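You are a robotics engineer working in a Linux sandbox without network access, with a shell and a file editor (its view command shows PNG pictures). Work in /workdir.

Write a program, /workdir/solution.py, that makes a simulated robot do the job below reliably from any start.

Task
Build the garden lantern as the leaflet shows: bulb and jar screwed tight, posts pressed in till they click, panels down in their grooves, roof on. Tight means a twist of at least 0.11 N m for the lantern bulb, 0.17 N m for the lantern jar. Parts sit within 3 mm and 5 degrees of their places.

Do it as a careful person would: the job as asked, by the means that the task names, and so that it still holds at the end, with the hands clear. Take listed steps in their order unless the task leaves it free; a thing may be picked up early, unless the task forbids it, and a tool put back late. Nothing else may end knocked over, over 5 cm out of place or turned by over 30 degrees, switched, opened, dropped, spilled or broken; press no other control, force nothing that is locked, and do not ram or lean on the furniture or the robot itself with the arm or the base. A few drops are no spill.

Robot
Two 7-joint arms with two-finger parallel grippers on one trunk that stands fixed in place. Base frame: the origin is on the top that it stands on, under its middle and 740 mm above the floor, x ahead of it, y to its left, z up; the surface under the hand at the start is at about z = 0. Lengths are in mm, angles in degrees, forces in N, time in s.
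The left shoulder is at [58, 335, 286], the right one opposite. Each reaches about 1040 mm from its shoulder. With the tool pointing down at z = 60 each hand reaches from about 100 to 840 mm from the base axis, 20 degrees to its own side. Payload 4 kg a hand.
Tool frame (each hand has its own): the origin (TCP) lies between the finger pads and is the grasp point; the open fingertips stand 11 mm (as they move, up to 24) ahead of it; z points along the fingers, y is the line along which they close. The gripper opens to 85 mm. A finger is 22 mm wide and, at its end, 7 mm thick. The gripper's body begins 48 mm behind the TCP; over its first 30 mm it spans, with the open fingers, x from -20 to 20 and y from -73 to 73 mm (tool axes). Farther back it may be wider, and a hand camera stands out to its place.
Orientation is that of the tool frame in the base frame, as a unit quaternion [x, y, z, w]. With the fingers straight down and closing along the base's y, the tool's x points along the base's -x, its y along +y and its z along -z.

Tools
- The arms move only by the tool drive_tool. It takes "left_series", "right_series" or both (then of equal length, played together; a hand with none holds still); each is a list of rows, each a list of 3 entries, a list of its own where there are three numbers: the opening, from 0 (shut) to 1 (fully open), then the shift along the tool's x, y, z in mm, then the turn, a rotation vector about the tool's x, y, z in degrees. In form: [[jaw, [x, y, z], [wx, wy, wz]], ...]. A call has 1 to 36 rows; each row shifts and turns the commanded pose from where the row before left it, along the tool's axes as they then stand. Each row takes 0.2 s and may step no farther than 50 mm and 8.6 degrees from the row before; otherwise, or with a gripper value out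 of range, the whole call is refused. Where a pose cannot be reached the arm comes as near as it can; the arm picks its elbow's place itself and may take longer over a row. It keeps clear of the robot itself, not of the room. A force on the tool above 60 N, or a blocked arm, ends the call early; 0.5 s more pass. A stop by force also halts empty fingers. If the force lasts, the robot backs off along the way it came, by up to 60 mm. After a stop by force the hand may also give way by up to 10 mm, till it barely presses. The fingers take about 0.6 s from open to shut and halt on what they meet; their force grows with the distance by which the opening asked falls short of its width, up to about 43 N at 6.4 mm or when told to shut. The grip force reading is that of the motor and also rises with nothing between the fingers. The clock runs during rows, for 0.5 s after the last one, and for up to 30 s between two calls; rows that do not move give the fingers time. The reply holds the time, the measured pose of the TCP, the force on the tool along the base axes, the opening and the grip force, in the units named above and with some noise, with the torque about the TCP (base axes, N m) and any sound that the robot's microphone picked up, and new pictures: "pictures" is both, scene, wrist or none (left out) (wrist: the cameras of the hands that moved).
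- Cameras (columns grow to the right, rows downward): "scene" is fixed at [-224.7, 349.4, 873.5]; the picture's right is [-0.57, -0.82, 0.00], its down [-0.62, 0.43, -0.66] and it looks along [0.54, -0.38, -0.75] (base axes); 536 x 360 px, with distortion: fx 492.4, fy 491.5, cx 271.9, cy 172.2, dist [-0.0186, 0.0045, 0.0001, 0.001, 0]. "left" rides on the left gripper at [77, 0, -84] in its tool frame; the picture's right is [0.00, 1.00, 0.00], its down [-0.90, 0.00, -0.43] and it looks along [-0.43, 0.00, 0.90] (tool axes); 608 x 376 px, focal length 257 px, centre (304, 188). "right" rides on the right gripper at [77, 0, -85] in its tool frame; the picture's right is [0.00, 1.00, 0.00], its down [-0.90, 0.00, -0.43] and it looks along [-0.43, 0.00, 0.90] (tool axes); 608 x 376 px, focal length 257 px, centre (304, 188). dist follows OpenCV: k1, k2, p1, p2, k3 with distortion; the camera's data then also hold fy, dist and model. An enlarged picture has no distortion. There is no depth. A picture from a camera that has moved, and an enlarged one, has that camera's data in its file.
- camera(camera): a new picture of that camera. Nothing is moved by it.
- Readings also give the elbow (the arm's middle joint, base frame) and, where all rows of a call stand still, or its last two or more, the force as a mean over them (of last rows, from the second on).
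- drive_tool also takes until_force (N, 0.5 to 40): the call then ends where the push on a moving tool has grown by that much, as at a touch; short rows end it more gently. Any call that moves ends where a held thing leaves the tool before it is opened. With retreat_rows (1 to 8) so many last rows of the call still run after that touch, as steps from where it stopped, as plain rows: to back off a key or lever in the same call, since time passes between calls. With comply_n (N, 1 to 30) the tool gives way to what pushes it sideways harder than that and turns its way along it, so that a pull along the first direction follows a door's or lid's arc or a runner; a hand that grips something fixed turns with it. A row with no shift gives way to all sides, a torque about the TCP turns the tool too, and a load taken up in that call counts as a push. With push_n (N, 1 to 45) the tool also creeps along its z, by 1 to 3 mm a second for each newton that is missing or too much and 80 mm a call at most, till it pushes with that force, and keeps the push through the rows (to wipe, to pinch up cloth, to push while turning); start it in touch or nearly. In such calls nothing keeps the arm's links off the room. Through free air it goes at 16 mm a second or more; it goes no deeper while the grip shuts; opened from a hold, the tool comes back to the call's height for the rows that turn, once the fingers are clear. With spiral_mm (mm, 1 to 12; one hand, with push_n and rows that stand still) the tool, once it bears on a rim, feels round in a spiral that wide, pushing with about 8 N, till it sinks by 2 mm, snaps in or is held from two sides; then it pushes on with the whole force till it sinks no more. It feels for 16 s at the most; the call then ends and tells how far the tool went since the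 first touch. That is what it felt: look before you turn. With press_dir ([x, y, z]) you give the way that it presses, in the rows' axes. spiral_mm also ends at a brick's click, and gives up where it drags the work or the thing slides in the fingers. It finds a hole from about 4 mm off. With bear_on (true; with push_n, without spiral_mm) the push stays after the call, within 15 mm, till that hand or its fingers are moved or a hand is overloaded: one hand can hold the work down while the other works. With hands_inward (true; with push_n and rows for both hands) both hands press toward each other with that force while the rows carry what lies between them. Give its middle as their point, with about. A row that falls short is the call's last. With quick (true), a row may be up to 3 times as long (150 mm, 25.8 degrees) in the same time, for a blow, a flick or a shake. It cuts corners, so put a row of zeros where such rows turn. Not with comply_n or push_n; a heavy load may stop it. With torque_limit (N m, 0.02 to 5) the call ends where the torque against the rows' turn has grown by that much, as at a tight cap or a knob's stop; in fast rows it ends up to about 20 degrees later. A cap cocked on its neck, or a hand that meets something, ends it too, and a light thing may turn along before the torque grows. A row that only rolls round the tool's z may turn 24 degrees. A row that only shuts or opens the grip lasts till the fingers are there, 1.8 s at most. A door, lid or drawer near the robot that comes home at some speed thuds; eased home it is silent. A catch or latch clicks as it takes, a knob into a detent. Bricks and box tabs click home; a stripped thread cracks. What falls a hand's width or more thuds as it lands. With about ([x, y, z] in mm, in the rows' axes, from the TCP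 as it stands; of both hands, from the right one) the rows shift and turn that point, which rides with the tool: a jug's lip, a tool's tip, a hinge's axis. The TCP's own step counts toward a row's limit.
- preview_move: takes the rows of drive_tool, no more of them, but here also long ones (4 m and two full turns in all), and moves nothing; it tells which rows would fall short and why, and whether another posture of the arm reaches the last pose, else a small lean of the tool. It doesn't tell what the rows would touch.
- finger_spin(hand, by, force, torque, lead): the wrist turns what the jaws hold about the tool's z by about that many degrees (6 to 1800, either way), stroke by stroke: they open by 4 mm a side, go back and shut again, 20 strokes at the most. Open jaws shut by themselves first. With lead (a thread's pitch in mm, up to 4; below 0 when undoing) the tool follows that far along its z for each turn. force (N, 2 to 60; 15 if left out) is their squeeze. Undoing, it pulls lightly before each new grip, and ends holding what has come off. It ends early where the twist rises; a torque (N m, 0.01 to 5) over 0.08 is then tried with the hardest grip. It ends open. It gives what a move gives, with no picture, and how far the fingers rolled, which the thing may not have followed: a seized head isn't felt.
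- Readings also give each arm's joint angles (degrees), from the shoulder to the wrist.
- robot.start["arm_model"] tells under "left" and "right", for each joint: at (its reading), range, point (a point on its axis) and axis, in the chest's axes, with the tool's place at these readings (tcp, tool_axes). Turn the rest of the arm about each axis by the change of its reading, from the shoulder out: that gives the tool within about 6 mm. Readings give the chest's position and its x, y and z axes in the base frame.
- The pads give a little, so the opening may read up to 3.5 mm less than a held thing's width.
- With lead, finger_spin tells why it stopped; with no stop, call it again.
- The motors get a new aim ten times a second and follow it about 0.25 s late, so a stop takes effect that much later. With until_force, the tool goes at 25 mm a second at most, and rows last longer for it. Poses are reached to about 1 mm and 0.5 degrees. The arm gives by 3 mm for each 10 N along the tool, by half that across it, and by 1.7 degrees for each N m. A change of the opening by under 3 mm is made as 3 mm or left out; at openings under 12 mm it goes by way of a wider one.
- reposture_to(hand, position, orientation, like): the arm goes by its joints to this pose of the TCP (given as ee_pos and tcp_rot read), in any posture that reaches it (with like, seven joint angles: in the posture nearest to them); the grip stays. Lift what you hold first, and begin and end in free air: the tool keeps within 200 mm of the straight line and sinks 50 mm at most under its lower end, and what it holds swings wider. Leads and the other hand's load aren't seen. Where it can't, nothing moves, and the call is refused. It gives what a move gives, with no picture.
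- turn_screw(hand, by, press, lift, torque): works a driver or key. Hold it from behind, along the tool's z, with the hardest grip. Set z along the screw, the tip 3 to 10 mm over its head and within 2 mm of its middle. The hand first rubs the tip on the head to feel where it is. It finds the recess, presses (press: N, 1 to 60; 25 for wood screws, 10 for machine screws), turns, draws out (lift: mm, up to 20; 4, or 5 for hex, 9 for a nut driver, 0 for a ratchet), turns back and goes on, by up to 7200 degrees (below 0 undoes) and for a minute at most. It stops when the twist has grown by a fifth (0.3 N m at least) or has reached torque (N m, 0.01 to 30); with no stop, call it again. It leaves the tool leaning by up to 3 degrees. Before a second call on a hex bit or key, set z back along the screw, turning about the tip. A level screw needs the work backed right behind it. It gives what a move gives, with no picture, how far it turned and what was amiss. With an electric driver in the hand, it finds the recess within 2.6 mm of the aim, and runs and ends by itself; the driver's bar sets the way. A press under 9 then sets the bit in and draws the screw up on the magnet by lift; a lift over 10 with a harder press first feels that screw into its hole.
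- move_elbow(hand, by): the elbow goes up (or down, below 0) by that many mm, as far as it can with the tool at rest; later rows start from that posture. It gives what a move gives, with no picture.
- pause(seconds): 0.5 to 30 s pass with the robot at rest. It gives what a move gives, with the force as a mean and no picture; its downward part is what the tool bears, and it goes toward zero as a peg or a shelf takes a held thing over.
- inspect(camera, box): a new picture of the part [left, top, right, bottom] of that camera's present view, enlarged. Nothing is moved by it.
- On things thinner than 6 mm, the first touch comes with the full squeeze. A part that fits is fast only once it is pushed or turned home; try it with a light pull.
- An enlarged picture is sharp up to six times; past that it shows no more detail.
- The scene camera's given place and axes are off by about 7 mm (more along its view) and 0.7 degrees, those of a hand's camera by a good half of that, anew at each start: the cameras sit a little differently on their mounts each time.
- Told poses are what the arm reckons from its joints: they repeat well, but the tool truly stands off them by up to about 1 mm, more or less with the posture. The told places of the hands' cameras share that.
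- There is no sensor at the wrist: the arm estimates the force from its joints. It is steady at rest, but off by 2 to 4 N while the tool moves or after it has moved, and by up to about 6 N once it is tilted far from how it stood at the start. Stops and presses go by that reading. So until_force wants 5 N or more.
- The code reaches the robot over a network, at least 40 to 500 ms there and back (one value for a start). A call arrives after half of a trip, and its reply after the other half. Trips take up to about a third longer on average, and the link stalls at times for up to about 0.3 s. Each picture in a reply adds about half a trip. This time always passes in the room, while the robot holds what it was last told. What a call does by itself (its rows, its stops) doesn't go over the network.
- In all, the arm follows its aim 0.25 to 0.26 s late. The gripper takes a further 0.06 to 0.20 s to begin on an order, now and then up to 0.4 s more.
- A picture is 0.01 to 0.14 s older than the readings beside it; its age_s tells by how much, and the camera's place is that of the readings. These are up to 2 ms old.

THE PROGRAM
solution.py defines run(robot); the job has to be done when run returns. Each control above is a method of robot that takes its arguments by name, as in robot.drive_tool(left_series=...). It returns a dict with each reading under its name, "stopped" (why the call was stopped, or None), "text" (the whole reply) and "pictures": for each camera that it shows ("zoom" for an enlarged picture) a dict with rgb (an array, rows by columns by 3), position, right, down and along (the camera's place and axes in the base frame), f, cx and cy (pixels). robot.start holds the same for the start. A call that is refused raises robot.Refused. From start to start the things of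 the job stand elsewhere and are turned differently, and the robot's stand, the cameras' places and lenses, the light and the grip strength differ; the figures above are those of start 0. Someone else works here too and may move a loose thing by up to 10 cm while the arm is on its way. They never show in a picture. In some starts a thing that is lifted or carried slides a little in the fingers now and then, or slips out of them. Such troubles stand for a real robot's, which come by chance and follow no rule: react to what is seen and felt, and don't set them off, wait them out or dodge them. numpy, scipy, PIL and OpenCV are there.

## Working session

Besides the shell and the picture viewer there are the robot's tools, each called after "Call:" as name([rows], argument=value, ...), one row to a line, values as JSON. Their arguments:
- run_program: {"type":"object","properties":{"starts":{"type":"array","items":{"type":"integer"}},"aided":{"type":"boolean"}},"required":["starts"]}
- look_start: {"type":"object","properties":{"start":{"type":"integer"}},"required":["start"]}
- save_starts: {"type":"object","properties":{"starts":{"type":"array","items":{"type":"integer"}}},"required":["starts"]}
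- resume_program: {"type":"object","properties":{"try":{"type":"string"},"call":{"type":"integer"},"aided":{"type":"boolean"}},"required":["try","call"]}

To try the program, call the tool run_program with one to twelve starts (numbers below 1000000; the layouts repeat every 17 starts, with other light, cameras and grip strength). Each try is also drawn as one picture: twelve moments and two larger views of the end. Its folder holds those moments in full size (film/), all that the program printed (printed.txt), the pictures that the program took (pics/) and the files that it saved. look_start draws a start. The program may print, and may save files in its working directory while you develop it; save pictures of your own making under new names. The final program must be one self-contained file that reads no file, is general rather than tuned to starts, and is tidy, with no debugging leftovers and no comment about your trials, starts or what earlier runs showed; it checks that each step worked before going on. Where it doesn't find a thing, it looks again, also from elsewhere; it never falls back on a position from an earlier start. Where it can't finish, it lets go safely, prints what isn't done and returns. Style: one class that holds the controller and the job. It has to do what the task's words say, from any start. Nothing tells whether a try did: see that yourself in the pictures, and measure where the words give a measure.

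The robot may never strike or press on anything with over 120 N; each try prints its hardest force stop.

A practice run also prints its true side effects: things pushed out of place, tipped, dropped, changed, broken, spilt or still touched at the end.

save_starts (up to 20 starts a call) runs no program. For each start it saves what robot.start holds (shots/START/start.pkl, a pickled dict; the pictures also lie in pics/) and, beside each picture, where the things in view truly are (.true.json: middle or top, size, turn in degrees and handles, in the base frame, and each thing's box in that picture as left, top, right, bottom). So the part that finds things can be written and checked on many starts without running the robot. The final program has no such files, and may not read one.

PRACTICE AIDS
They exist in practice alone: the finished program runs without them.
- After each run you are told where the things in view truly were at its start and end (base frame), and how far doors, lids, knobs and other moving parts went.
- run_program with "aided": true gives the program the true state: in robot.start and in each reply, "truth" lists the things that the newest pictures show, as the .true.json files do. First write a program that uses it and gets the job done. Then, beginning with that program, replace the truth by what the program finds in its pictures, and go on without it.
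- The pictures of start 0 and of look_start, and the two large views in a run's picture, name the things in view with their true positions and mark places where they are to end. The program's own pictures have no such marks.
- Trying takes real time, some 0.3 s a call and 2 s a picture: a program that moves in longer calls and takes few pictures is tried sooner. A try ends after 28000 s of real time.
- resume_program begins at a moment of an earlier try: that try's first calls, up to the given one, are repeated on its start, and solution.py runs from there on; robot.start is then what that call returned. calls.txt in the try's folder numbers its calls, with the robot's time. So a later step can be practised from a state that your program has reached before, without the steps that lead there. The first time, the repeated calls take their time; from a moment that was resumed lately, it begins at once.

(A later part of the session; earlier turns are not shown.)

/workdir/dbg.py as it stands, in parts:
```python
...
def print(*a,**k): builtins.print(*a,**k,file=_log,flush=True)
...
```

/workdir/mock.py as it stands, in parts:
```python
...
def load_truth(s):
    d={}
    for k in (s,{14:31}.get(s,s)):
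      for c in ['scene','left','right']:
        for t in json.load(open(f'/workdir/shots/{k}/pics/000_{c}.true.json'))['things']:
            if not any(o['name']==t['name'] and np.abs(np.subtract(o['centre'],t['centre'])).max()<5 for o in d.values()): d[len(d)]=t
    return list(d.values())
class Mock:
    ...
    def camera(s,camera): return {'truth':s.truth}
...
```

```bash
cd /workdir && cat src/f_look.py dbg.py sm.py off.py mock.py mockjob.py t3.py pv.py; nproc; free -g
```

```text
    # ---------------------------------------------------------------- looking round

    def travel_to_best(self, hand, options, make_room=True):
        """Travels to the first pose of the cheapest option (cost, poses, ...) that can be reached, and returns it."""
        rated = []
        for option in sorted(options, key=lambda each: each[0])[:40]:
            if len(rated) > 2 and option[0] > min(cost for cost, _ in rated):
                break
            costs = self.choose_postures(hand, option[1])[1]
            if len(costs):
                rated.append((option[0] + costs[0], option))
        for _, option in sorted(rated, key=lambda each: each[0])[:5]:
            if self.travel(hand, *option[1]):
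                return option
        if options and make_room:
            self.park(OTHER[hand])
            return self.travel_to_best(hand, options, make_room=False)
        raise RuntimeError(f"the {hand} hand finds no way to where it should go")

    def park(self, hand):
        """Takes a hand out of the other's way."""
        poses = [shift(380, SIDE[hand] * y, 400) @ turn(Z, yaw) @ DOWN for y, yaw in grid((420, 380), range(0, 360, 90))]
        self.travel_to_best(hand, [(0, [pose]) for pose in poses], make_room=False)

    def watch(self, hand):
        """Sets an empty hand where its camera has the lantern in view from the side."""
        target, balls = apply(self.plinth.pose, Z * 120), self.hand_balls(FULL_OPEN)
        options = [(abs(turned) + abs(slant - 55) + (far - 400) / 2,
                    [self.viewpoint(target, far, SIDE[hand] * -90 + turned, slant)])
                   for far, turned, slant in grid((400, 440), (0, -20, 20, -35, 35), (55, 45))]
        if not any(max(gap(self.pose(hand), poses[0])) < 10 for _, poses in options):
            self.travel_to_best(hand, [each for each in options if self.hand_clearance(each[1], balls)[0] > 30])
            self.grip(hand, FULL_OPEN)

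    def view_from(self, hand, thing, bearings, slants, margin=15):
        """A picture of a thing from the handiest of these directions that shows it well."""
        form, options = self.shapes[thing.kind], []
        target = apply(thing.pose, (form.low + form.high) / 2)
        balls = self.hand_balls(self.width(hand))
        for bearing, slant in grid(bearings, slants):
            for farther in (0, 60, 120):
                pose = self.viewpoint(target, 290 + farther, bearing, slant)
                if self.hand_clearance([pose], balls)[0] > 30:
                    view = Record(hand=hand, tool=pose, robot=np.zeros((0, 4)))
                    rays = apply(thing.pose, form.points) + 2 * Z - self.eye(view)[:3, 3]
                    screened = self.hidden(thing, shift(z=-1e4), view, rays, np.full(len(rays), -1)).mean()
                    options.append((300 * screened + farther / 3, [pose]))
                    break
        self.travel_to_best(hand, options)
        return self.picture_of(hand, thing, margin)

    def scan(self, places=((500, 90), (340, 60), (260, 130), (330, 340), (500, 350))):
        """Takes wide pictures of the whole table from above."""
        self.survey = []
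        for side in HANDS:
            hand = OTHER[side] if self.held[side] else side
            self.park(OTHER[hand])
            for x, y in places:
                if self.travel(hand, shift(x, SIDE[side] * y, 380) @ turn(Y, 8 + 10 * (x < 270)) @ DOWN):
                    self.survey.append(self.picture(hand, [110, 0, 498, 240]))

    def find_plinth(self, *counts):
        """Finds the plinth in the survey, with the parts of one of these numbers of steps on it."""
        self.forget(self.plinth)
        finds = []
        for count in counts:
            self.shapes["plinth"] = lantern(count)
            finds += [(thing, count) for thing in self.find("plinth", self.survey)]
            self.forget(*self.all_of("plinth"))
        print('find plinth', [(P(t.pose), t.dbg, c) for t, c in finds])  #DBG
        self.plinth, count = max(finds, key=lambda each: each[0].belief, default=(self.plinth, counts[0]))
        self.shapes["plinth"] = lantern(count)
        self.things += [self.plinth] if self.plinth else []
        if not finds:
            raise RuntimeError("the plinth is not seen")

    def calibrate_on_plinth(self, hand):
        """Calibrates a hand's camera; returns where that hand takes the plinth to be."""
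        self.park(OTHER[hand])
        fits = []
        for bearing, slants in ((0, (35, 28)), (90, (0, 5)), (180, (10, 15)), (260, (48, 40))):
            view = self.view_from(hand, self.plinth, SIDE[hand] * bearing + np.array([0, -20, 20]), slants)
            fits.append(self.fit(self.plinth, self.plinth.pose, [view], [6, 6, 5, 0.8, 0.8, 2]))
        print('cal scores', hand, [round(fit.score, 2) for fit in fits])  #DBG
        fits = [fit for fit in fits if fit.score > 0.65]
        if len(fits) < 3:
            raise RuntimeError("the plinth is not seen clearly")
        return self.calibrate(hand, fits)

    def look_round(self):
        """Surveys the table, calibrates both cameras and finds all things."""
        unseen, wall = Record(kind="unseen", pose=np.eye(4)), Record(kind="wall", pose=shift(570, -80))
        self.things = [unseen, wall, Record(kind="mast", pose=np.eye(4))]
        for hand in HANDS:
            column = self.forward(hand, self.joints(hand)[None])[1][0, 0]
            self.things.append(Record(kind="foot", pose=shift(*column[:2])))
            self.rise(hand, 380 - self.aim[hand][2, 3])
        self.scan()
        for leaflet in self.find("leaflet", self.survey):
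            wall.pose = shift(*leaflet.pose[:2, 3])
        self.find_plinth(0)
        self.forget(unseen)
        seen = {hand: self.calibrate_on_plinth(hand) for hand in HANDS[::-1]}
        print('plinth', P(seen['right']), P(seen['left']))  #DBG
        if max(gap(*seen.values())) > 4:
            raise RuntimeError("the hands see the plinth in different places")
        middle = sum(seen.values()) / 2
        self.plinth.pose = frame(middle[:3, 3] * [1, 1, 0], Z, middle[:3, 0])
        for hand in HANDS:
            change = apply(self.plinth.pose, Z * DECK) - apply(seen[hand], Z * DECK)
            self.offset[hand], self.aim[hand] = self.offset[hand] + change, shift(*change) @ self.aim[hand]
        self.find_parts()

    def find_parts(self, counts=COUNTS):
        """Finds the leaflet, the boards and so many loose parts of each kind in the survey."""
        self.forget(*[thing for thing in self.things if thing.kind in ("leaflet", "board", *SLOTS, *COUNTS)])
        self.find("leaflet", self.survey)
        self.find("roof", self.survey, counts["roof"])
        for board in self.find("board", self.survey, 2):
            options = [Record(kind=kind, pose=board.pose @ turn(Z, yaw)) for kind in SLOTS for yaw in (0, 180)]
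            holder = max(options, key=lambda each: self.fit(each, each.pose, self.survey, [1, 1, 1, 0.1, 0.1, 0.3]).score)
            kind, slots = SLOTS[holder.kind]
            parts = [Record(kind=kind, pose=holder.pose @ slot) for slot in slots]
            self.things += [holder] + parts
            for part in parts:
                fit = self.fit(part, part.pose, self.survey, [2, 2, 0.5, 0.5, 0.5, 1])
                part.pose, part.belief = fit.pose, fit.score
                part.dbg = (1, round(fit.score, 2))  #DBG
            parts.sort(key=lambda part: -part.belief)
            self.forget(*parts[counts[kind]:], *[part for part in parts if part.belief < 0.5])
        for kind, count in counts.items():
            if len(self.all_of(kind)) < count:
                self.find(kind, self.survey, count - len(self.all_of(kind)))
        for thing in self.things[4:]: print('  ', thing.kind, P(thing.pose), getattr(thing, 'dbg', ''))  #DBG

    def locate_plinth(self, *hands):
        """Measures the plinth anew with these hands' cameras."""
        views = [self.picture_of(hand, self.plinth) for hand in hands]
        fit = self.fit(self.plinth, self.plinth.pose, views, [3, 3, 0.3, 0.1, 0.1, 3])
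        print('locate plinth', P(fit.pose), round(fit.score, 2), 'v', views[0].n)  #DBG
        if fit.score < 0.55:
            raise RuntimeError("the plinth is not where it was")
        self.plinth.pose = frame(fit.pose[:3, 3] * [1, 1, 0], Z, fit.pose[:3, 0])

import pickle,time
np.set_printoptions(suppress=True,precision=2,linewidth=170)
_pic=LanternBuilder.picture
def _picture(self,hand,box):
    v=_pic(self,hand,box); self.npic=getattr(self,'npic',0)+1
    d=dict(vars(v)); d['rgb']=v.rgb.round().astype(np.uint8)
    d.update(mount=dict(self.mount),offset=dict(self.offset),shapes=dict(plinth=self.shapes['plinth']),things=[(t.kind,self.place_of(t)) for t in self.things],clock=self.now['clock'])
    pickle.dump(d,open('v%03d.pkl'%self.npic,'wb')); v.n=self.npic
    return v
LanternBuilder.picture=_picture
def P(T): return '%s z%s x%s'%(T[:3,3].round(1),(T[:3,2]*57.3).round(1),round(float(np.degrees(np.arctan2(T[1,0],T[0,0]))),1))
def truth(b):
    out={}
    for c in('scene','left','right'):
        for t in b.robot.camera(camera=c)['truth']: out[(t['name'],tuple(t['centre']))]=t
    return list(out.values())
import builtins,os
_log=open('log.txt','a') if os.path.exists('printed.txt') else None
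def print(*a,**k): builtins.print(*a,**k,file=_log,flush=True)
def brief(b,h,tag=''):
    skip=('clock','left_','right_','chest','left joints','right joints')
    extra=[l for l in b.now['text'].split('\n') if not l.startswith(skip)]
    print(tag,'t',b.now['clock'],'p',b.pose(h)[:3,3].round(1),'F',b.force(h),'T',b.now[h+'_torque'],'w',b.width(h),'j7',b.joints(h)[6],'|',' / '.join(extra).replace('the commanded pose','cp')[:230])
def save(b,name):
    d={k:v for k,v in vars(b).items() if k not in('robot','survey','dbg')}; d['now']={k:v for k,v in b.now.items() if k!='pictures'}
    pickle.dump((d,b.start),open(name+'.ck','wb'))
def restore(robot,path):
    d,start=pickle.load(open('/workdir/runs/'+path+'.ck','rb'))
    b=LanternBuilder.__new__(LanternBuilder); vars(b).update(d); b.robot=robot; b.start=start; b.survey=[]; b.now.update(robot.start); b.npic=0
    return b
def tru(b,h,name,goal):
    if 'truth' not in b.start: return
    ts=b.robot.camera(camera=h).get('truth',[]); pl=[t for t in ts if 'plinth' in t['name']]
    ts=[t for t in ts if t['name'].endswith(name)]
    if ts:
        t=max(ts,key=lambda t:t['centre'][2]); print('   TRUE off',(t['centre']-goal[:3,3]).round(1),'tilt',t['tilt'],'plinth off',[(p['centre']-b.plinth.pose[:3,3])[:2].round(1) for p in pl])
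def checkpoint(b):
    b.call('pause',seconds=.5); save(b,'step%d'%b.done)
"""sm.py RUNPREFIX : condensed view of the logs"""
import sys,glob,re
for f in sorted(glob.glob(f'runs/{sys.argv[1]}*/log.txt'),key=lambda f:int(f.split('start')[1].split('/')[0])):
    L=open(f).read().split('\n'); T='\n'.join(L); n=int(f.split('start')[1].split('/')[0])
    def mn(p): 
        v=[float(x) for x in re.findall(p,T,re.M)]; return '%.2f'%min(v) if v else '-'
    print('==',n,'L%d'%(n%17),L[-2][:60],'| cal',re.findall(r'^calib.*\] (\S+)',T,re.M),'plinth',mn(r'^locate plinth.* (\S+) v'),'meas',mn(r'^measure.* (\S+) moved'),'held',mn(r'^held.*\[(\S+),'),'spirals',T.count('first touch'),'press',' '.join(re.findall(r'^pressed \w+ (\S+)',T,re.M)))
    for i,l in enumerate(L):
        if l.startswith('At '): print('    ',L[i-1][:150]);print('  ',l[:170])
        elif re.search('heard: (?!snap)',l) or ('!' in l and not re.search('snap|twist at|torque grew|sank and',l)): print('  ',re.sub(r' p \[.*\| ',' ',l)[:200])
"""Offline helpers: a builder on a mock robot with a run's saved views."""
import pickle,glob,time,numpy as np,cv2,mock
src=''.join(open(f).read() for f in sorted(glob.glob('/workdir/src/[a-y]_*.py')))
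open('/tmp/lib.py','w').write(src); exec(compile(src,'/tmp/lib.py','exec'))
np.set_printoptions(suppress=True,precision=2,linewidth=170)
def P(T): return '%s z%s x%s'%(T[:3,3].round(1),(T[:3,2]*57.3).round(1),round(float(np.degrees(np.arctan2(T[1,0],T[0,0]))),1))
def V(run,n):
    d=pickle.load(open(f'/workdir/runs/{run}/v{n:03d}.pkl','rb'));d['rgb']=d['rgb'].astype(np.float32);return Record(**d)
def builder(start=0,view=None):
    b=LanternBuilder(mock.Mock(globals(),start%17))
    if view: b.mount=dict(view.mount);b.offset=dict(view.offset);b.things=[Record(kind=k,pose=p) for k,p in view.things];b.shapes.update(getattr(view,'shapes',{}))
    return b
def draw(b,v,things=None,fit=None,gamma=1):
    im=(255*(v.rgb[...,::-1]/255)**gamma).astype(np.uint8).copy()
    for t in (b.things if things is None else things):
        if t.kind in('unseen','wall'):continue
        for p in b.outline(t,t.pose,v)[1]: cv2.circle(im,tuple((p*16).round().astype(int).tolist()),12,(0,0,255),-1,cv2.LINE_AA,4)
    return im
def show(ims,cols,f='/workdir/v/a.png'):
    ims=[np.dstack([i]*3) if i.ndim==2 else i for i in ims]
    while len(ims)%cols:ims.append(ims[0]*0)
    cv2.imwrite(f,np.vstack([np.hstack(ims[i:i+cols]) for i in range(0,len(ims),cols)]))
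"""Kinematic stand-in for the robot, to catch plain errors and to test planning offline."""
import pickle,json,numpy as np,runpy,sys,os
def load_truth(s):
    d={}
    for k in (s,{14:31}.get(s,s)):
      for c in ['scene','left','right']:
        for t in json.load(open(f'/workdir/shots/{k}/pics/000_{c}.true.json'))['things']:
            if not any(o['name']==t['name'] and np.abs(np.subtract(o['centre'],t['centre'])).max()<5 for o in d.values()): d[len(d)]=t
    return list(d.values())
class Mock:
    class Refused(Exception):pass
    def __init__(s,G,start):
        s.G=G; s.start=pickle.load(open(f'/workdir/shots/{start}/start.pkl','rb')); s.truth=load_truth(start)
        s.k=G['LanternBuilder'](s); s.q={h:s.k.joints(h) for h in G['HANDS']}; s.w={h:85. for h in s.q}; s.t=0; s.calls=0
    def reply(s):
        r={'stopped':None,'clock':round(s.t,1),'text':'','truth':s.truth};s.calls+=1
        for h in s.q:
            T=s.k.forward(h,s.q[h][None])[0][0]
            r.update({h+'_ee_pos':T[:3,3].tolist(),h+'_tcp_rot':s.G['Rotation'].from_matrix(T[:3,:3]).as_quat().tolist(),h+'_joint angles':s.q[h].tolist(),h+'_grip_width':s.w[h],h+'_contact_force':[0,0,0]})
        return r
    def drive_tool(s,**k):
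        G=s.G
        for h in s.q:
            T=s.k.forward(h,s.q[h][None])[0][0]
            for j,d,w in k.get(h+'_series',[]):
                T=T@G['shift'](*d)@G['turn'](w,1); s.w[h]=j*85; s.t+=.2
                for _ in range(4): s.q[h]=s.k.step_toward(h,s.q[h][None],T)[0][0]
        s.t+=.6
        return s.reply()
    def reposture_to(s,hand,position,orientation,like): s.q[hand]=np.array(like); s.t+=3; return s.reply()
    def pause(s,seconds): return s.reply()
    def camera(s,camera): return {'truth':s.truth}
    def inspect(s,camera,box):
        C=s.k.forward(camera,s.q[camera][None])[0][0]@s.G['CAMERA'];z=608/(box[2]-box[0])
        return {'pictures':{'zoom':dict(rgb=np.random.randint(100,110,(376,608,3)).astype(np.uint8),position=C[:3,3],right=C[:3,0],down=C[:3,1],along=C[:3,2],f=257.4*z,cx=(304-box[0])*z,cy=(188-box[1])*z)}}
if __name__=='__main__':
    os.makedirs('/tmp/mock',exist_ok=True); os.chdir('/tmp/mock')
    G=runpy.run_path('/workdir/solution.py')
    for a in sys.argv[1:]: G['run'](Mock(G,int(a)))
"""Runs solution.py's planning on the mock robot with perception replaced by the truth."""
import runpy,sys,os,time,traceback,numpy as np,mock
os.makedirs('/tmp/mock',exist_ok=True); os.chdir('/tmp/mock')
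G={};exec(compile(open('/workdir/solution.py').read(),'/workdir/solution.py','exec'),G);globals().update({k:v for k,v in G.items() if not k.startswith('__')})
def true_pose(t):
    k=t['name'].split()[-1];c=t['centre'];y=t['yaw']
    if k in('plinth',):return shift(*c[:2])@turn(Z,y)
    if k in('board','leaflet'):return shift(*c[:2])@turn(Z,y+90)
    if t['tilt']>45:return shift(*c)@turn(Z,y+(90 if k=='bulb' else 90))@turn(Y,-t['tilt'])
    return shift(*c)@turn(Z,y)
def find(self,kind,views,count=1):
    out=[Record(kind=kind,pose=true_pose(t),fitted=False,name=t['name']) for t in self.robot.truth if t['name'].endswith(kind)];self.things+=out;return out
def fit(self,thing,guess,views,spread,pivot=None):
    s=.9
    if thing.kind in SLOTS: s=.9 if guess[0,0]>0 and (guess[1,3]>0)==(thing.kind=='racks') else .1
    return Record(pose=guess,score=s,seen=[])
L=LanternBuilder;L.find=find;L.fit=fit;L.calibrate=lambda self,h,f:f[0].pose
L.picture=lambda self,h,box:Record(n=0,**vars(G['_pic'](self,h,box)))
if __name__=='__main__':
  G['_log']=open('/tmp/mock/log.txt','w')
  for a in sys.argv[1:]:
    m=mock.Mock(G,int(a));t=time.time()
    try:run(m);r='ok'
    except Exception as e:r=repr(e)+' '+' < '.join(f'{f.name}:{f.lineno}' for f in traceback.extract_tb(e.__traceback__)[:0:-1])
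    sys.stdout.write(f'{a} {r} clock {m.t:.0f} calls {m.calls} cpu {time.time()-t:.0f}\n')
from off import *
import re,sys
def overlay(b,fit,vs):
    ims=[]
    for v in vs:
        im=v.rgb[...,::-1].astype(np.uint8).copy()
        for e in fit.seen:
            if e.view is v:
                for p,w in zip(e.pixels,e.weights): cv2.circle(im,tuple((p*16).round().astype(int).tolist()),18,(0,255,0) if w>.5 else (0,0,255),-1,cv2.LINE_AA,4)
        ims.append(im)
    return ims
if __name__=='__main__':
  ims=[]
  for r in ('018_start21','018_start19'):
    s,n=min((float(s),int(n)) for s,n in re.findall(r'^locate.* (\S+) v (\d+)',open(f'runs/{r}/log.txt').read(),re.M))
    vs=[V(r,n),V(r,n+1)];b=builder(5,vs[0]);t=b.all_of('plinth')[0];f=b.fit(t,t.pose,vs,[3,3,.3,.1,.1,3]);print(s,n,f.score);ims+=overlay(b,f,vs)
  show(ims,2)
"""pv.py run cols n n n ... : montage of the program's saved views -> v/a.png"""
import sys,pickle,cv2,numpy as np
run,cols=sys.argv[1],int(sys.argv[2]);ims=[]
for a in sys.argv[3:]:
    r=run
    if '/' in a: r,a=a.split('/')
    rot=a.endswith('r');a=a.rstrip('r')
    d=pickle.load(open(f'runs/{r}/v{int(a):03d}.pkl','rb'));im=d['rgb'][...,::-1]
    im=(im[::-1,::-1] if rot else im).copy();cv2.putText(im,f"{r} {a} {d['hand']} t={d['clock']}",(4,14),0,.45,(0,255,255));ims.append(im)
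while len(ims)%cols:ims.append(ims[0]*0)
cv2.imwrite('v/a.png',np.vstack([np.hstack(ims[i:i+cols]) for i in range(0,len(ims),cols)]))
2
               total        used        free      shared  buff/cache   available
Mem:               3           0           3           0           0           3
Swap:              0           0           0
```

```bash
cd /workdir && python sm.py 018 | cut -c1-220; ls runs/018_start21 | grep -v '^v' ; python - <<'E'
import mock
for s in range(17):
    print(s,' '.join('%s(%d,%d%s)'%(t['name'].split()[-1][:5],t['centre'][0],t['centre'][1],'' if t['tilt']<45 else ',L%d'%t['yaw']) for t in mock.load_truth(s) if t['name'].split()[-1] not in('leaflet',)))
E
```

```text
== 18 L1 The lantern is built. | cal ['0.127', '0.102'] plinth 0.67 meas 0.57 held 0.52 spirals 0 press 0.2 0.8 0.4 0.5 0.4 0.3 -0.5 -0.7 -0.5 -0.4 0.0
== 19 L2 The lantern is built. | cal ['0.212', '0.143'] plinth 0.56 meas 0.72 held 0.65 spirals 0 press -0.6 0.3 -0.1 -0.3 -0.2 -0.4 -0.7 -0.7 -0.6 -0.8 -0.6
     measure bulb [166.8 148.1  24.5] z[23.8 52.1  1. ] x-119.5 0.74 moved [0.8 2.6] v 20
   At 143 s: the left hand finds no way to where it should go.
     measure bulb [166.5 148.2  24.3] z[23.8 52.1  0.8] x-112.1 0.75 moved [1.2 2.8] v 33
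   At 256 s: the left hand finds no way to where it should go.
     measure panel [181.3 261.   65.3] z[ 0.1 -0.1 57.3] x88.5 0.95 moved [1.6 0.7] v 116
   At 1054 s: the left hand finds no way to where it should go.
     measure panel [181.1 261.2  65. ] z[-0.1  0.1 57.3] x88.5 0.96 moved [1.9 0.5] v 140
   At 1272 s: the left hand finds no way to where it should go.
     measure panel [180.7 261.   64.8] z[ 0.2  0.1 57.3] x88.5 0.94 moved [1.5 0.6] v 164
   At 1472 s: the left hand finds no way to where it should go.
     measure panel [180.9 260.7  64.9] z[ 0.2  0.  57.3] x88.5 0.95 moved [1.6 0.6] v 188
   At 1658 s: the left hand finds no way to where it should go.
     measure panel [181.6 262.1  64.4] z[-0.3  0.3 57.3] x88.5 0.87 moved [3.1 0.3] v 201
   At 1760 s: the left hand finds no way to where it should go.
     !drive_tool t 1864.9 stops so far: 1 / stopped in row 11 (left hand): the arm was blocked; cp is now the measured one
     lowered [ -0.3  -1.9 112.5] 1962.8
   At 1965 s: the panel does not go in.
     lowered [  0.3   1.7 112.4] 2004.9
   At 2007 s: the panel does not go in.
== 21 L4 Not done: panel, panel, roof. | cal ['0.176', '0.109'] plinth 0.55 meas 0.09 held 0.55 spirals 0 press -0.3 0.4 -0.6 -0.7 -0.1 -0.6 -0.6 -0.7
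     locate plinth [298.3  91.7  -0.1] z[ 0.   0.  57.3] x-120.2 0.88 v 69
   At 591 s: the right hand finds no way to where it should go.
     measure panel [227.8 373.4  66.2] z[ 0.1 -0.4 57.3] x97.7 0.9 moved [1.2 0.1] v 89
   At 737 s: the left hand finds no way to where it should go.
     measure panel [228.1 373.1  65. ] z[ 0.  -0.3 57.3] x97.6 0.95 moved [0.6 0.1] v 113
   At 897 s: the left hand finds no way to where it should go.
     lowered [  0.4   2.4 110. ] 1020.3
   At 1022 s: the panel does not go in.
     lowered [-0.9  0.1  5. ] 1098.7
   At 1103 s: the panel does not go in.
     measure panel [228.  373.1  65.1] z[ 0.1 -0.  57.3] x97.6 0.9 moved [1.2 0.2] v 154
   At 1173 s: the left hand finds no way to where it should go.
     lowered [ -1.1   0.4 114.3] 1287.0
   At 1289 s: the panel does not go in.
     locate plinth [298.2  90.8  -0.6] z[-0.  -0.  57.3] x-30.6 0.55 v 187
   At 1360 s: the plinth is not where it was.
     measure panel [ 248.9 -589.8   65.3] z[ 0.9  0.4 57.3] x175.6 0.09 moved [2.4 3.2] v 200
   At 1454 s: the panel is not where it was.
     measure panel [227.9 373.5  64.5] z[ 0.2 -0.6 57.3] x97.6 0.92 moved [0.9 0.3] v 213
   At 1546 s: the left hand finds no way to where it should go.
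     locate plinth [298.7  91.7  -2.4] z[-0.1  0.2 57.3] x-120.8 0.76 v 225
   At 1614 s: the left hand finds no way to where it should go.
     measure panel [228.1 373.4  65.1] z[-0.  -0.6 57.3] x97.7 0.95 moved [0.6 0.2] v 237
   At 1672 s: the left hand finds no way to where it should go.
== 23 L6 Not done: bulb, jar, post, post, post, post, panel, panel, p | cal ['0.279', '0.095'] plinth 0.86 meas 0.51 held - spirals 0 press 
     measure bulb [284.3 289.4  25.1] z[ 51.5 -25.1  -0.1] x61.8 0.59 moved [ 3.4 13.4] v 20
   At 128 s: the left hand finds no way to where it should go.
     measure bulb [284.4 289.1  24. ] z[ 51.5 -24.3   6.5] x133.1 0.51 moved [2.3 8.5] v 33
   At 238 s: the left hand finds no way to where it should go.
     measure bulb [285.1 288.8  24.2] z[ 51.9 -24.3   0.2] x69.0 0.74 moved [ 1.8 10. ] v 46
   At 326 s: the right hand finds no way to where it should go.
     measure bulb [284.5 289.2  24.2] z[ 51.2 -24.9   6.2] x127.4 0.53 moved [1.9 7.2] v 59
   At 414 s: the left hand finds no way to where it should go.
     measure bulb [284.3 289.1  23.9] z[ 51.5 -24.2   7. ] x129.2 0.51 moved [2.2 9.2] v 72
   At 515 s: the left hand finds no way to where it should go.
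     measure bulb [285.3 288.8  24.5] z[ 51.9 -24.3   0.3] x70.8 0.74 moved [ 2.1 12.3] v 85
   At 604 s: the right hand finds no way to where it should go.
     measure bulb [284.4 289.1  24.5] z[ 51.6 -24.8   3.1] x113.6 0.54 moved [ 2.6 10.6] v 98
   At 690 s: the left hand finds no way to where it should go.
== 24 L7 The lantern is built. | cal ['0.181', '0.126'] plinth 0.71 meas 0.60 held 0.62 spirals 0 press 0.8 1.7 1.0 1.1 0.9 1.4 -0.9 -1.0 -0.9 -1.0 0.8
== 25 L8 The lantern is built. | cal ['0.132', '0.121'] plinth 0.73 meas 0.67 held 0.59 spirals 0 press -1.3 -0.6 -1.3 -1.2 -1.1 -1.2 0.9 0.7 0.8 0.9 -1.8
== 26 L9 Not done: bulb, jar, post, post, post, post, panel, panel, p | cal ['0.136', '0.102'] plinth 0.89 meas 0.63 held - spirals 0 press 
     measure bulb [215.7 275.4  24. ] z[56.3 10.4  1.6] x-169.1 0.67 moved [1.7 2.1] v 20
   At 150 s: the left hand finds no way to where it should go.
     measure bulb [216.  275.2  24.5] z[56.4 10.1  0.9] x-160.5 0.67 moved [0.2 5.1] v 33
   At 254 s: the left hand finds no way to where it should go.
     measure bulb [216.  275.5  24. ] z[56.4  9.9  0.5] x-166.4 0.66 moved [0.6 3.6] v 46
   At 359 s: the right hand finds no way to where it should go.
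     measure bulb [215.9 275.4  24.5] z[56.4 10.1  0.8] x-167.6 0.69 moved [1.2 1.6] v 59
   At 454 s: the left hand finds no way to where it should go.
     measure bulb [215.8 275.5  24.4] z[56.3 10.3  1.7] x-165.3 0.68 moved [0.3 3.8] v 72
   At 531 s: the left hand finds no way to where it should go.
     measure bulb [215.9 275.6  24. ] z[56.4  9.9  0.4] x-152.7 0.63 moved [0.6 4.6] v 85
   At 647 s: the right hand finds no way to where it should go.
     measure bulb [215.8 275.5  24.4] z[56.3 10.3  1.8] x-166.2 0.67 moved [0.3 2.8] v 98
   At 745 s: the left hand finds no way to where it should go.
== 29 L12 The lantern is built. | cal ['0.209', '0.105'] plinth 0.61 meas 0.54 held 0.45 spirals 1 press -0.2 0.8 0.2 -0.0 0.2 -0.0 -0.7 -0.6 -0.9 -0.6 -0.1
     measure bulb [100.1  13.4  15. ] z[ 32.5 -47.2   0.7] x132.2 0.67 moved [2.4 6.7] v 20
   At 109 s: the left hand finds no way to where it should go.
     locate plinth [284.1 -48.7  -0. ] z[-0.   0.  57.3] x30.3 0.95 v 73
   At 623 s: the right hand finds no way to where it should go.
calls.txt
film
film.png
log.txt
pics
printed.txt
solution.py
step0.ck
step1.ck
step2.ck
step3.ck
step4.ck
step5.ck
step6.ck
step7.ck
step8.ck
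0 plint(330,-36) panel(241,244) panel(301,239) panel(361,234) panel(420,229) roof(423,-386) bulb(191,93,L-166) jar(336,131,L51) post(218,-244) post(220,-298) post(222,-352) post(224,-406) board(327,192) board(316,-322)
1 plint(388,-64) panel(248,255) panel(308,258) panel(368,261) panel(428,265) roof(368,-330) bulb(298,105,L-38) jar(319,45,L39) post(242,-218) post(236,-272) post(230,-325) post(224,-379) board(328,-309) board(340,215)
2 plint(233,-8) panel(182,261) panel(242,259) panel(302,257) panel(362,255) roof(325,-190) bulb(168,147,L-25) jar(323,127,L-64) post(195,-209) post(195,-263) post(195,-317) post(195,-371) board(271,213) board(290,-290)
3 plint(307,-39) panel(258,318) panel(315,301) panel(373,285) panel(431,269) roof(352,-352) bulb(301,159,L-14) jar(411,139,L43) post(203,-214) post(209,-267) post(215,-321) post(220,-375) board(332,250) board(306,-284)
4 plint(298,92) panel(228,373) panel(287,381) panel(347,389) panel(406,397) roof(375,-140) bulb(474,226,L-38) jar(371,276) post(239,-126) post(236,-180) post(232,-234) post(229,-288) board(329,-213) board(323,340)
5 plint(370,-70) panel(252,301) panel(311,295) panel(371,289) panel(431,283) roof(380,-373) bulb(444,155,L143) jar(305,160,L106) post(224,-242) post(219,-296) post(214,-350) post(209,-404) board(337,247) board(311,-332)
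6 plint(292,51) panel(248,375) panel(308,378) panel(368,380) panel(428,383) roof(357,-303) bulb(284,289,L-118) jar(409,258,L-161) post(208,-113) post(212,-167) post(215,-221) post(219,-275) board(340,334) board(308,-188)
7 plint(270,-40) panel(242,248) panel(302,245) panel(362,243) panel(422,240) roof(364,-378) bulb(299,349,L104) jar(202,126,L1) post(208,-240) post(221,-292) post(234,-345) post(246,-397) board(330,199) board(320,-297)
8 plint(283,5) panel(248,292) panel(308,296) panel(368,299) panel(428,302) roof(365,-203) bulb(490,122,L-51) jar(375,170,L-19) post(219,-143) post(219,-197) post(219,-251) post(220,-305) board(314,-224) board(341,253)
9 plint(301,23) panel(200,355) panel(260,355) panel(320,355) panel(380,355) roof(300,-254) bulb(215,275,L100) jar(213,129,L-96) post(175,-141) post(178,-195) post(181,-249) post(184,-303) board(274,-217) board(290,310)
10 plint(273,-12) panel(235,260) panel(295,259) panel(355,259) panel(415,259) roof(371,-233) bulb(205,143,L99) jar(607,213,L174) post(241,-219) post(242,-273) post(242,-327) post(242,-381) board(325,214) board(337,-300)
11 plint(340,-50) panel(229,259) panel(289,259) panel(349,259) panel(409,259) roof(347,-396) bulb(228,110,L108) jar(433,37,L-85) post(211,-226) post(205,-279) post(199,-333) post(193,-387) board(319,214) board(297,-317)
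12 plint(284,-48) panel(254,262) panel(314,258) panel(374,255) panel(433,252) roof(316,-394) bulb(100,14,L-145) jar(451,148,L154) post(257,-203) post(238,-253) post(218,-304) post(199,-354) board(341,212) board(317,-313)
13 plint(374,-48) panel(235,242) panel(295,245) panel(355,247) panel(415,250) roof(342,-320) bulb(429,160,L-91) jar(309,152,L54) post(226,-240) post(217,-293) post(208,-346) post(199,-400) board(306,-336) board(327,201)
14 plint(315,-82) panel(177,190) panel(236,195) panel(296,201) panel(356,206) roof(340,-264) bulb(394,67,L146) post(185,-254) post(179,-308) post(173,-361) post(167,-415) board(270,153) board(270,-345) jar(201,41,L75)
15 plint(299,4) panel(195,283) panel(255,282) panel(315,282) panel(375,282) roof(330,-196) bulb(78,99,L48) jar(304,101,L-14) post(197,-151) post(194,-204) post(190,-258) post(186,-312) board(286,-238) board(284,237)
16 plint(288,-102) panel(251,181) panel(311,172) panel(370,163) panel(429,155) roof(377,-346) bulb(550,239,L-165) jar(421,6,L84) post(233,-327) post(226,-381) post(218,-434) post(211,-488) board(334,123) board(316,-420)
```

View /workdir/start0/pics/000_scene.png

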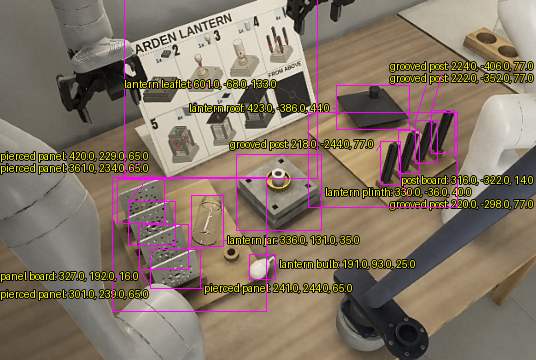

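```bash
cd /workdir && python pv.py 018_start23 2 20 21 018_start26/20 018_start26/21 018_start19/21 018_start29/21; grep -n -B6 -A6 blocked runs/018_start19/log.txt | cut -c1-260
```

```text
253-   board [269.  213.3  -0.2] z[ 0.  -0.1 57.3] x178.3 (0.87, 0.77)
254-   board [ 288.3 -290.    -0.3] z[ 0.1  0.1 57.3] x-0.0 (0.7, 0.81)
255-   racks [269.  213.3  -0.2] z[ 0.  -0.1 57.3] x-1.7 
256-   panel [180.4 259.5  66.3] z[-0.1  0.6 57.3] x88.5 (1, 0.83)
257-   stands [ 288.3 -290.    -0.3] z[ 0.1  0.1 57.3] x-0.0 
258-locate plinth [232.   -8.5  -0.6] z[ 0.2  0.1 57.3] x-141.0 0.79 v 213
259:  !drive_tool t 1864.9 p [206.2 196.1 254. ] F [ 1.1 -1.9 -2.2] T [0.0, 0.19, 0.23] w 85.2 j7 -7.2 | stops so far: 1 / stopped in row 11 (left hand): the arm was blocked; cp is now the measured one
260-measure panel [181.5 260.1  65.2] z[ 0.1  0.7 57.3] x88.0 0.93 moved [1.7 0.5] v 214
261-measure panel [181.6 260.5  65.2] z[ 0.4  0.4 57.3] x88.1 0.94 moved [0.4 0.4] v 216
262-pick right cost 112 short 0.2 width 2.8 [ 56.   46.6 -38.3  83.5  35.5  48.  -15.5] 1900.6
263-locate plinth [232.   -8.1  -0. ] z[ 0.1 -0.  57.3] x-140.8 0.82 v 217
264-held panel change [0.4 0.2 0.3] [-0.1  0.8 -0.1] [0.9, 0.9] v 218
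265-locate plinth [232.   -8.3  -0.1] z[ 0.1 -0.  57.3] x-141.1 0.77 v 220
```

View /workdir/v/a.png

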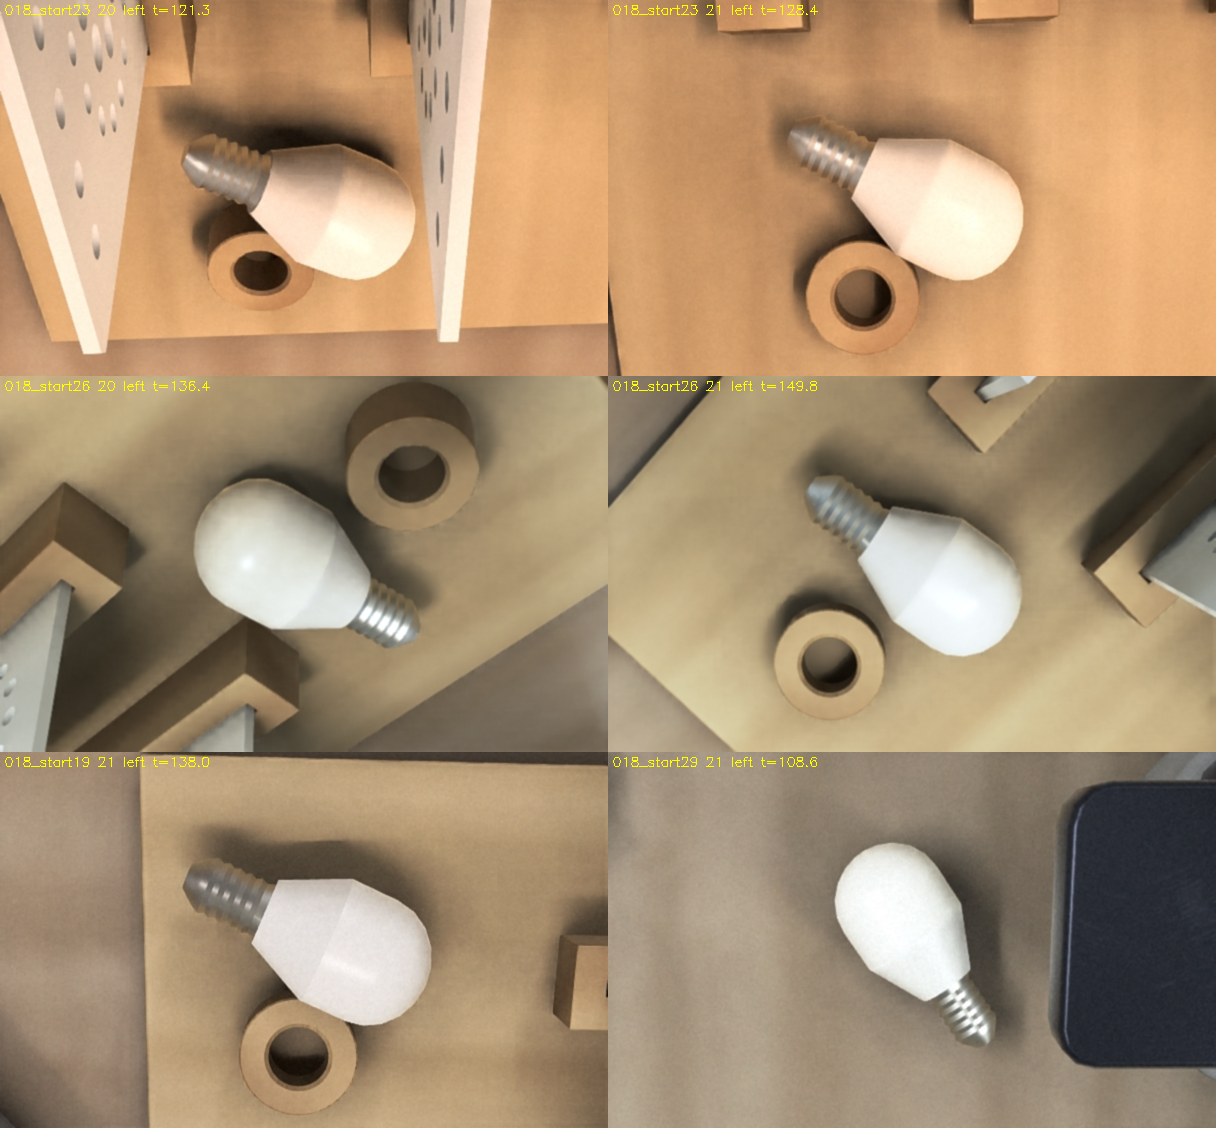

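```bash
cd /workdir && awk '$0 ~ / 18[3-7][0-9]\./' runs/018_start19/calls.txt | cut -c1-330 | head -30; cat runs/018_start19/printed.txt | tail -5
```

```text
825 1831.3 s reposture_to
826 1832.7 s drive_tool
827 1834.5 s drive_tool
828 1834.9 s inspect
829 1838.2 s reposture_to
830 1840.9 s reposture_to
831 1842.3 s drive_tool
832 1842.7 s inspect
833 1847.1 s reposture_to
834 1850.7 s reposture_to
835 1854.1 s reposture_to
836 1857.5 s reposture_to
837 1859.8 s reposture_to
838 1864.9 s drive_tool
839 1869.7 s reposture_to
840 1872.2 s reposture_to
841 1875.7 s reposture_to
```

```bash
cd /workdir && cat > solution.py <<'E'
import cv2
def run(robot):
    s=robot.start
    print(s['text'])
    r=robot.camera(camera='scene'); cv2.imwrite('my_scene.png',r['pictures']['scene']['rgb'][...,::-1])
    r=robot.camera(camera='right'); cv2.imwrite('my_right.png',r['pictures']['right']['rgb'][...,::-1])
E
```

```text
(no output)
```

Call:
resume_program(try="018_start19", call=838, aided=true)

```text
start 19: the program ran to its end; ended at 1864 s after 2 calls; force stops 0; side effects: none; picture: runs/019_start19/film.png
truly, at the start (base frame, mm): lantern plinth middle [233.0, -8.0, 40.0], turned -141.0 degrees; pierced panel middle [182.0, 261.0, 65.0], turned -92.0 degrees; pierced panel middle [242.0, 259.0, 65.0], turned -92.0 degrees; pierced panel middle [302.0, 257.0, 65.0], turned -92.0 degrees; pierced panel middle [362.0, 255.0, 65.0], turned -92.0 degrees; lantern roof middle [325.0, -190.0, 45.0], turned 85.0 degrees; lantern bulb middle [167.0, 147.0, 24.0], turned -25.0 degrees; lantern jar middle [323.0, 127.0, 35.0], turned -64.0 degrees; grooved post middle [195.0, -209.0, 77.0], turned -90.0 degrees; grooved post middle [195.0,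 -263.0, 77.0], turned -90.0 degrees; grooved post middle [195.0, -317.0, 77.0], turned -90.0 degrees; grooved post middle [195.0, -371.0, 77.0], turned -90.0 degrees; lantern leaflet middle [560.0, -29.0, 133.0], turned -91.0 degrees; panel board middle [270.0, 213.0, 16.0], turned -92.0 degrees; post board middle [290.0, -290.0, 14.0], turned -90.0 degrees
truly, at the end (base frame, mm): lantern plinth middle [233.0, -8.0, 40.0], turned -141.0 degrees; pierced panel middle [182.0, 261.0, 65.0], turned -92.0 degrees; pierced panel middle [268.0, 21.0, 102.0], turned 129.0 degrees; pierced panel middle [205.0, 27.0, 102.0], turned -141.0 degrees; pierced panel middle [198.0, -36.0, 102.0], turned 129.0 degrees; lantern roof middle [325.0, -190.0, 45.0], turned 85.0 degrees; lantern jar middle [233.0, -8.0, 97.0], turned 11.0 degrees; grooved post middle [226.0, -71.0, 95.0], turned -52.0 degrees; grooved post middle [170.0, -1.0, 95.0], turned -141.0 degrees; grooved post middle [240.0, 55.0, 95.0], turned -141.0 degrees; grooved post middle [296.0, -15.0, 95.0], turned -140.0 degrees; panel board middle [270.0, 213.0, 16.0], turned -92.0 degrees; lantern leaflet middle [560.0, -29.0, 133.0], turned -91.0 degrees
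clock: 1862.8
left_ee_pos: [216.1, 252.7, 309.2]
left_tcp_rot: [0.689, 0.641, -0.233, 0.243]
left_contact_force: [-1.8, -2.5, 0.3]
left_mean force: [-29.66, 33.14, 7.49]
left_torque: [0.3, -0.36, 0.1]
left_grip_width: 85.2
left_finger_force: 0.0
left_joint angles: [-126.4, 30.5, -119.2, 128.0, -13.7, 71.3, -78.3]
left_elbow: [-75.9, 489.3, 651.1]
right_ee_pos: [205.0, 196.9, 254.7]
right_tcp_rot: [0.741, 0.666, 0.032, -0.074]
right_contact_force: [1.1, -1.6, -2.6]
right_mean force: [26.29, -35.07, -7.93]
right_torque: [0.05, 0.2, 0.01]
right_grip_width: 85.2
right_finger_force: 0.0
right_joint angles: [45.7, 36.8, -46.6, 76.8, 23.7, 68.6, -7.5]
right_elbow: [238.9, -157.0, 625.9]
right joints allow a turn about the tool's z of: [190.0, -210.0]
chest position: [0.1, 0.2, 285.8]
chest axes: [[1.0, -0.0001, 0.0], [0.0001, 1.0, -0.0001], [0.0, 0.0001, 1.0]]
stops so far: 1
stopped in row 11 (left hand): the arm was blocked (hand on the other arm); the commanded pose is now the measured one
```

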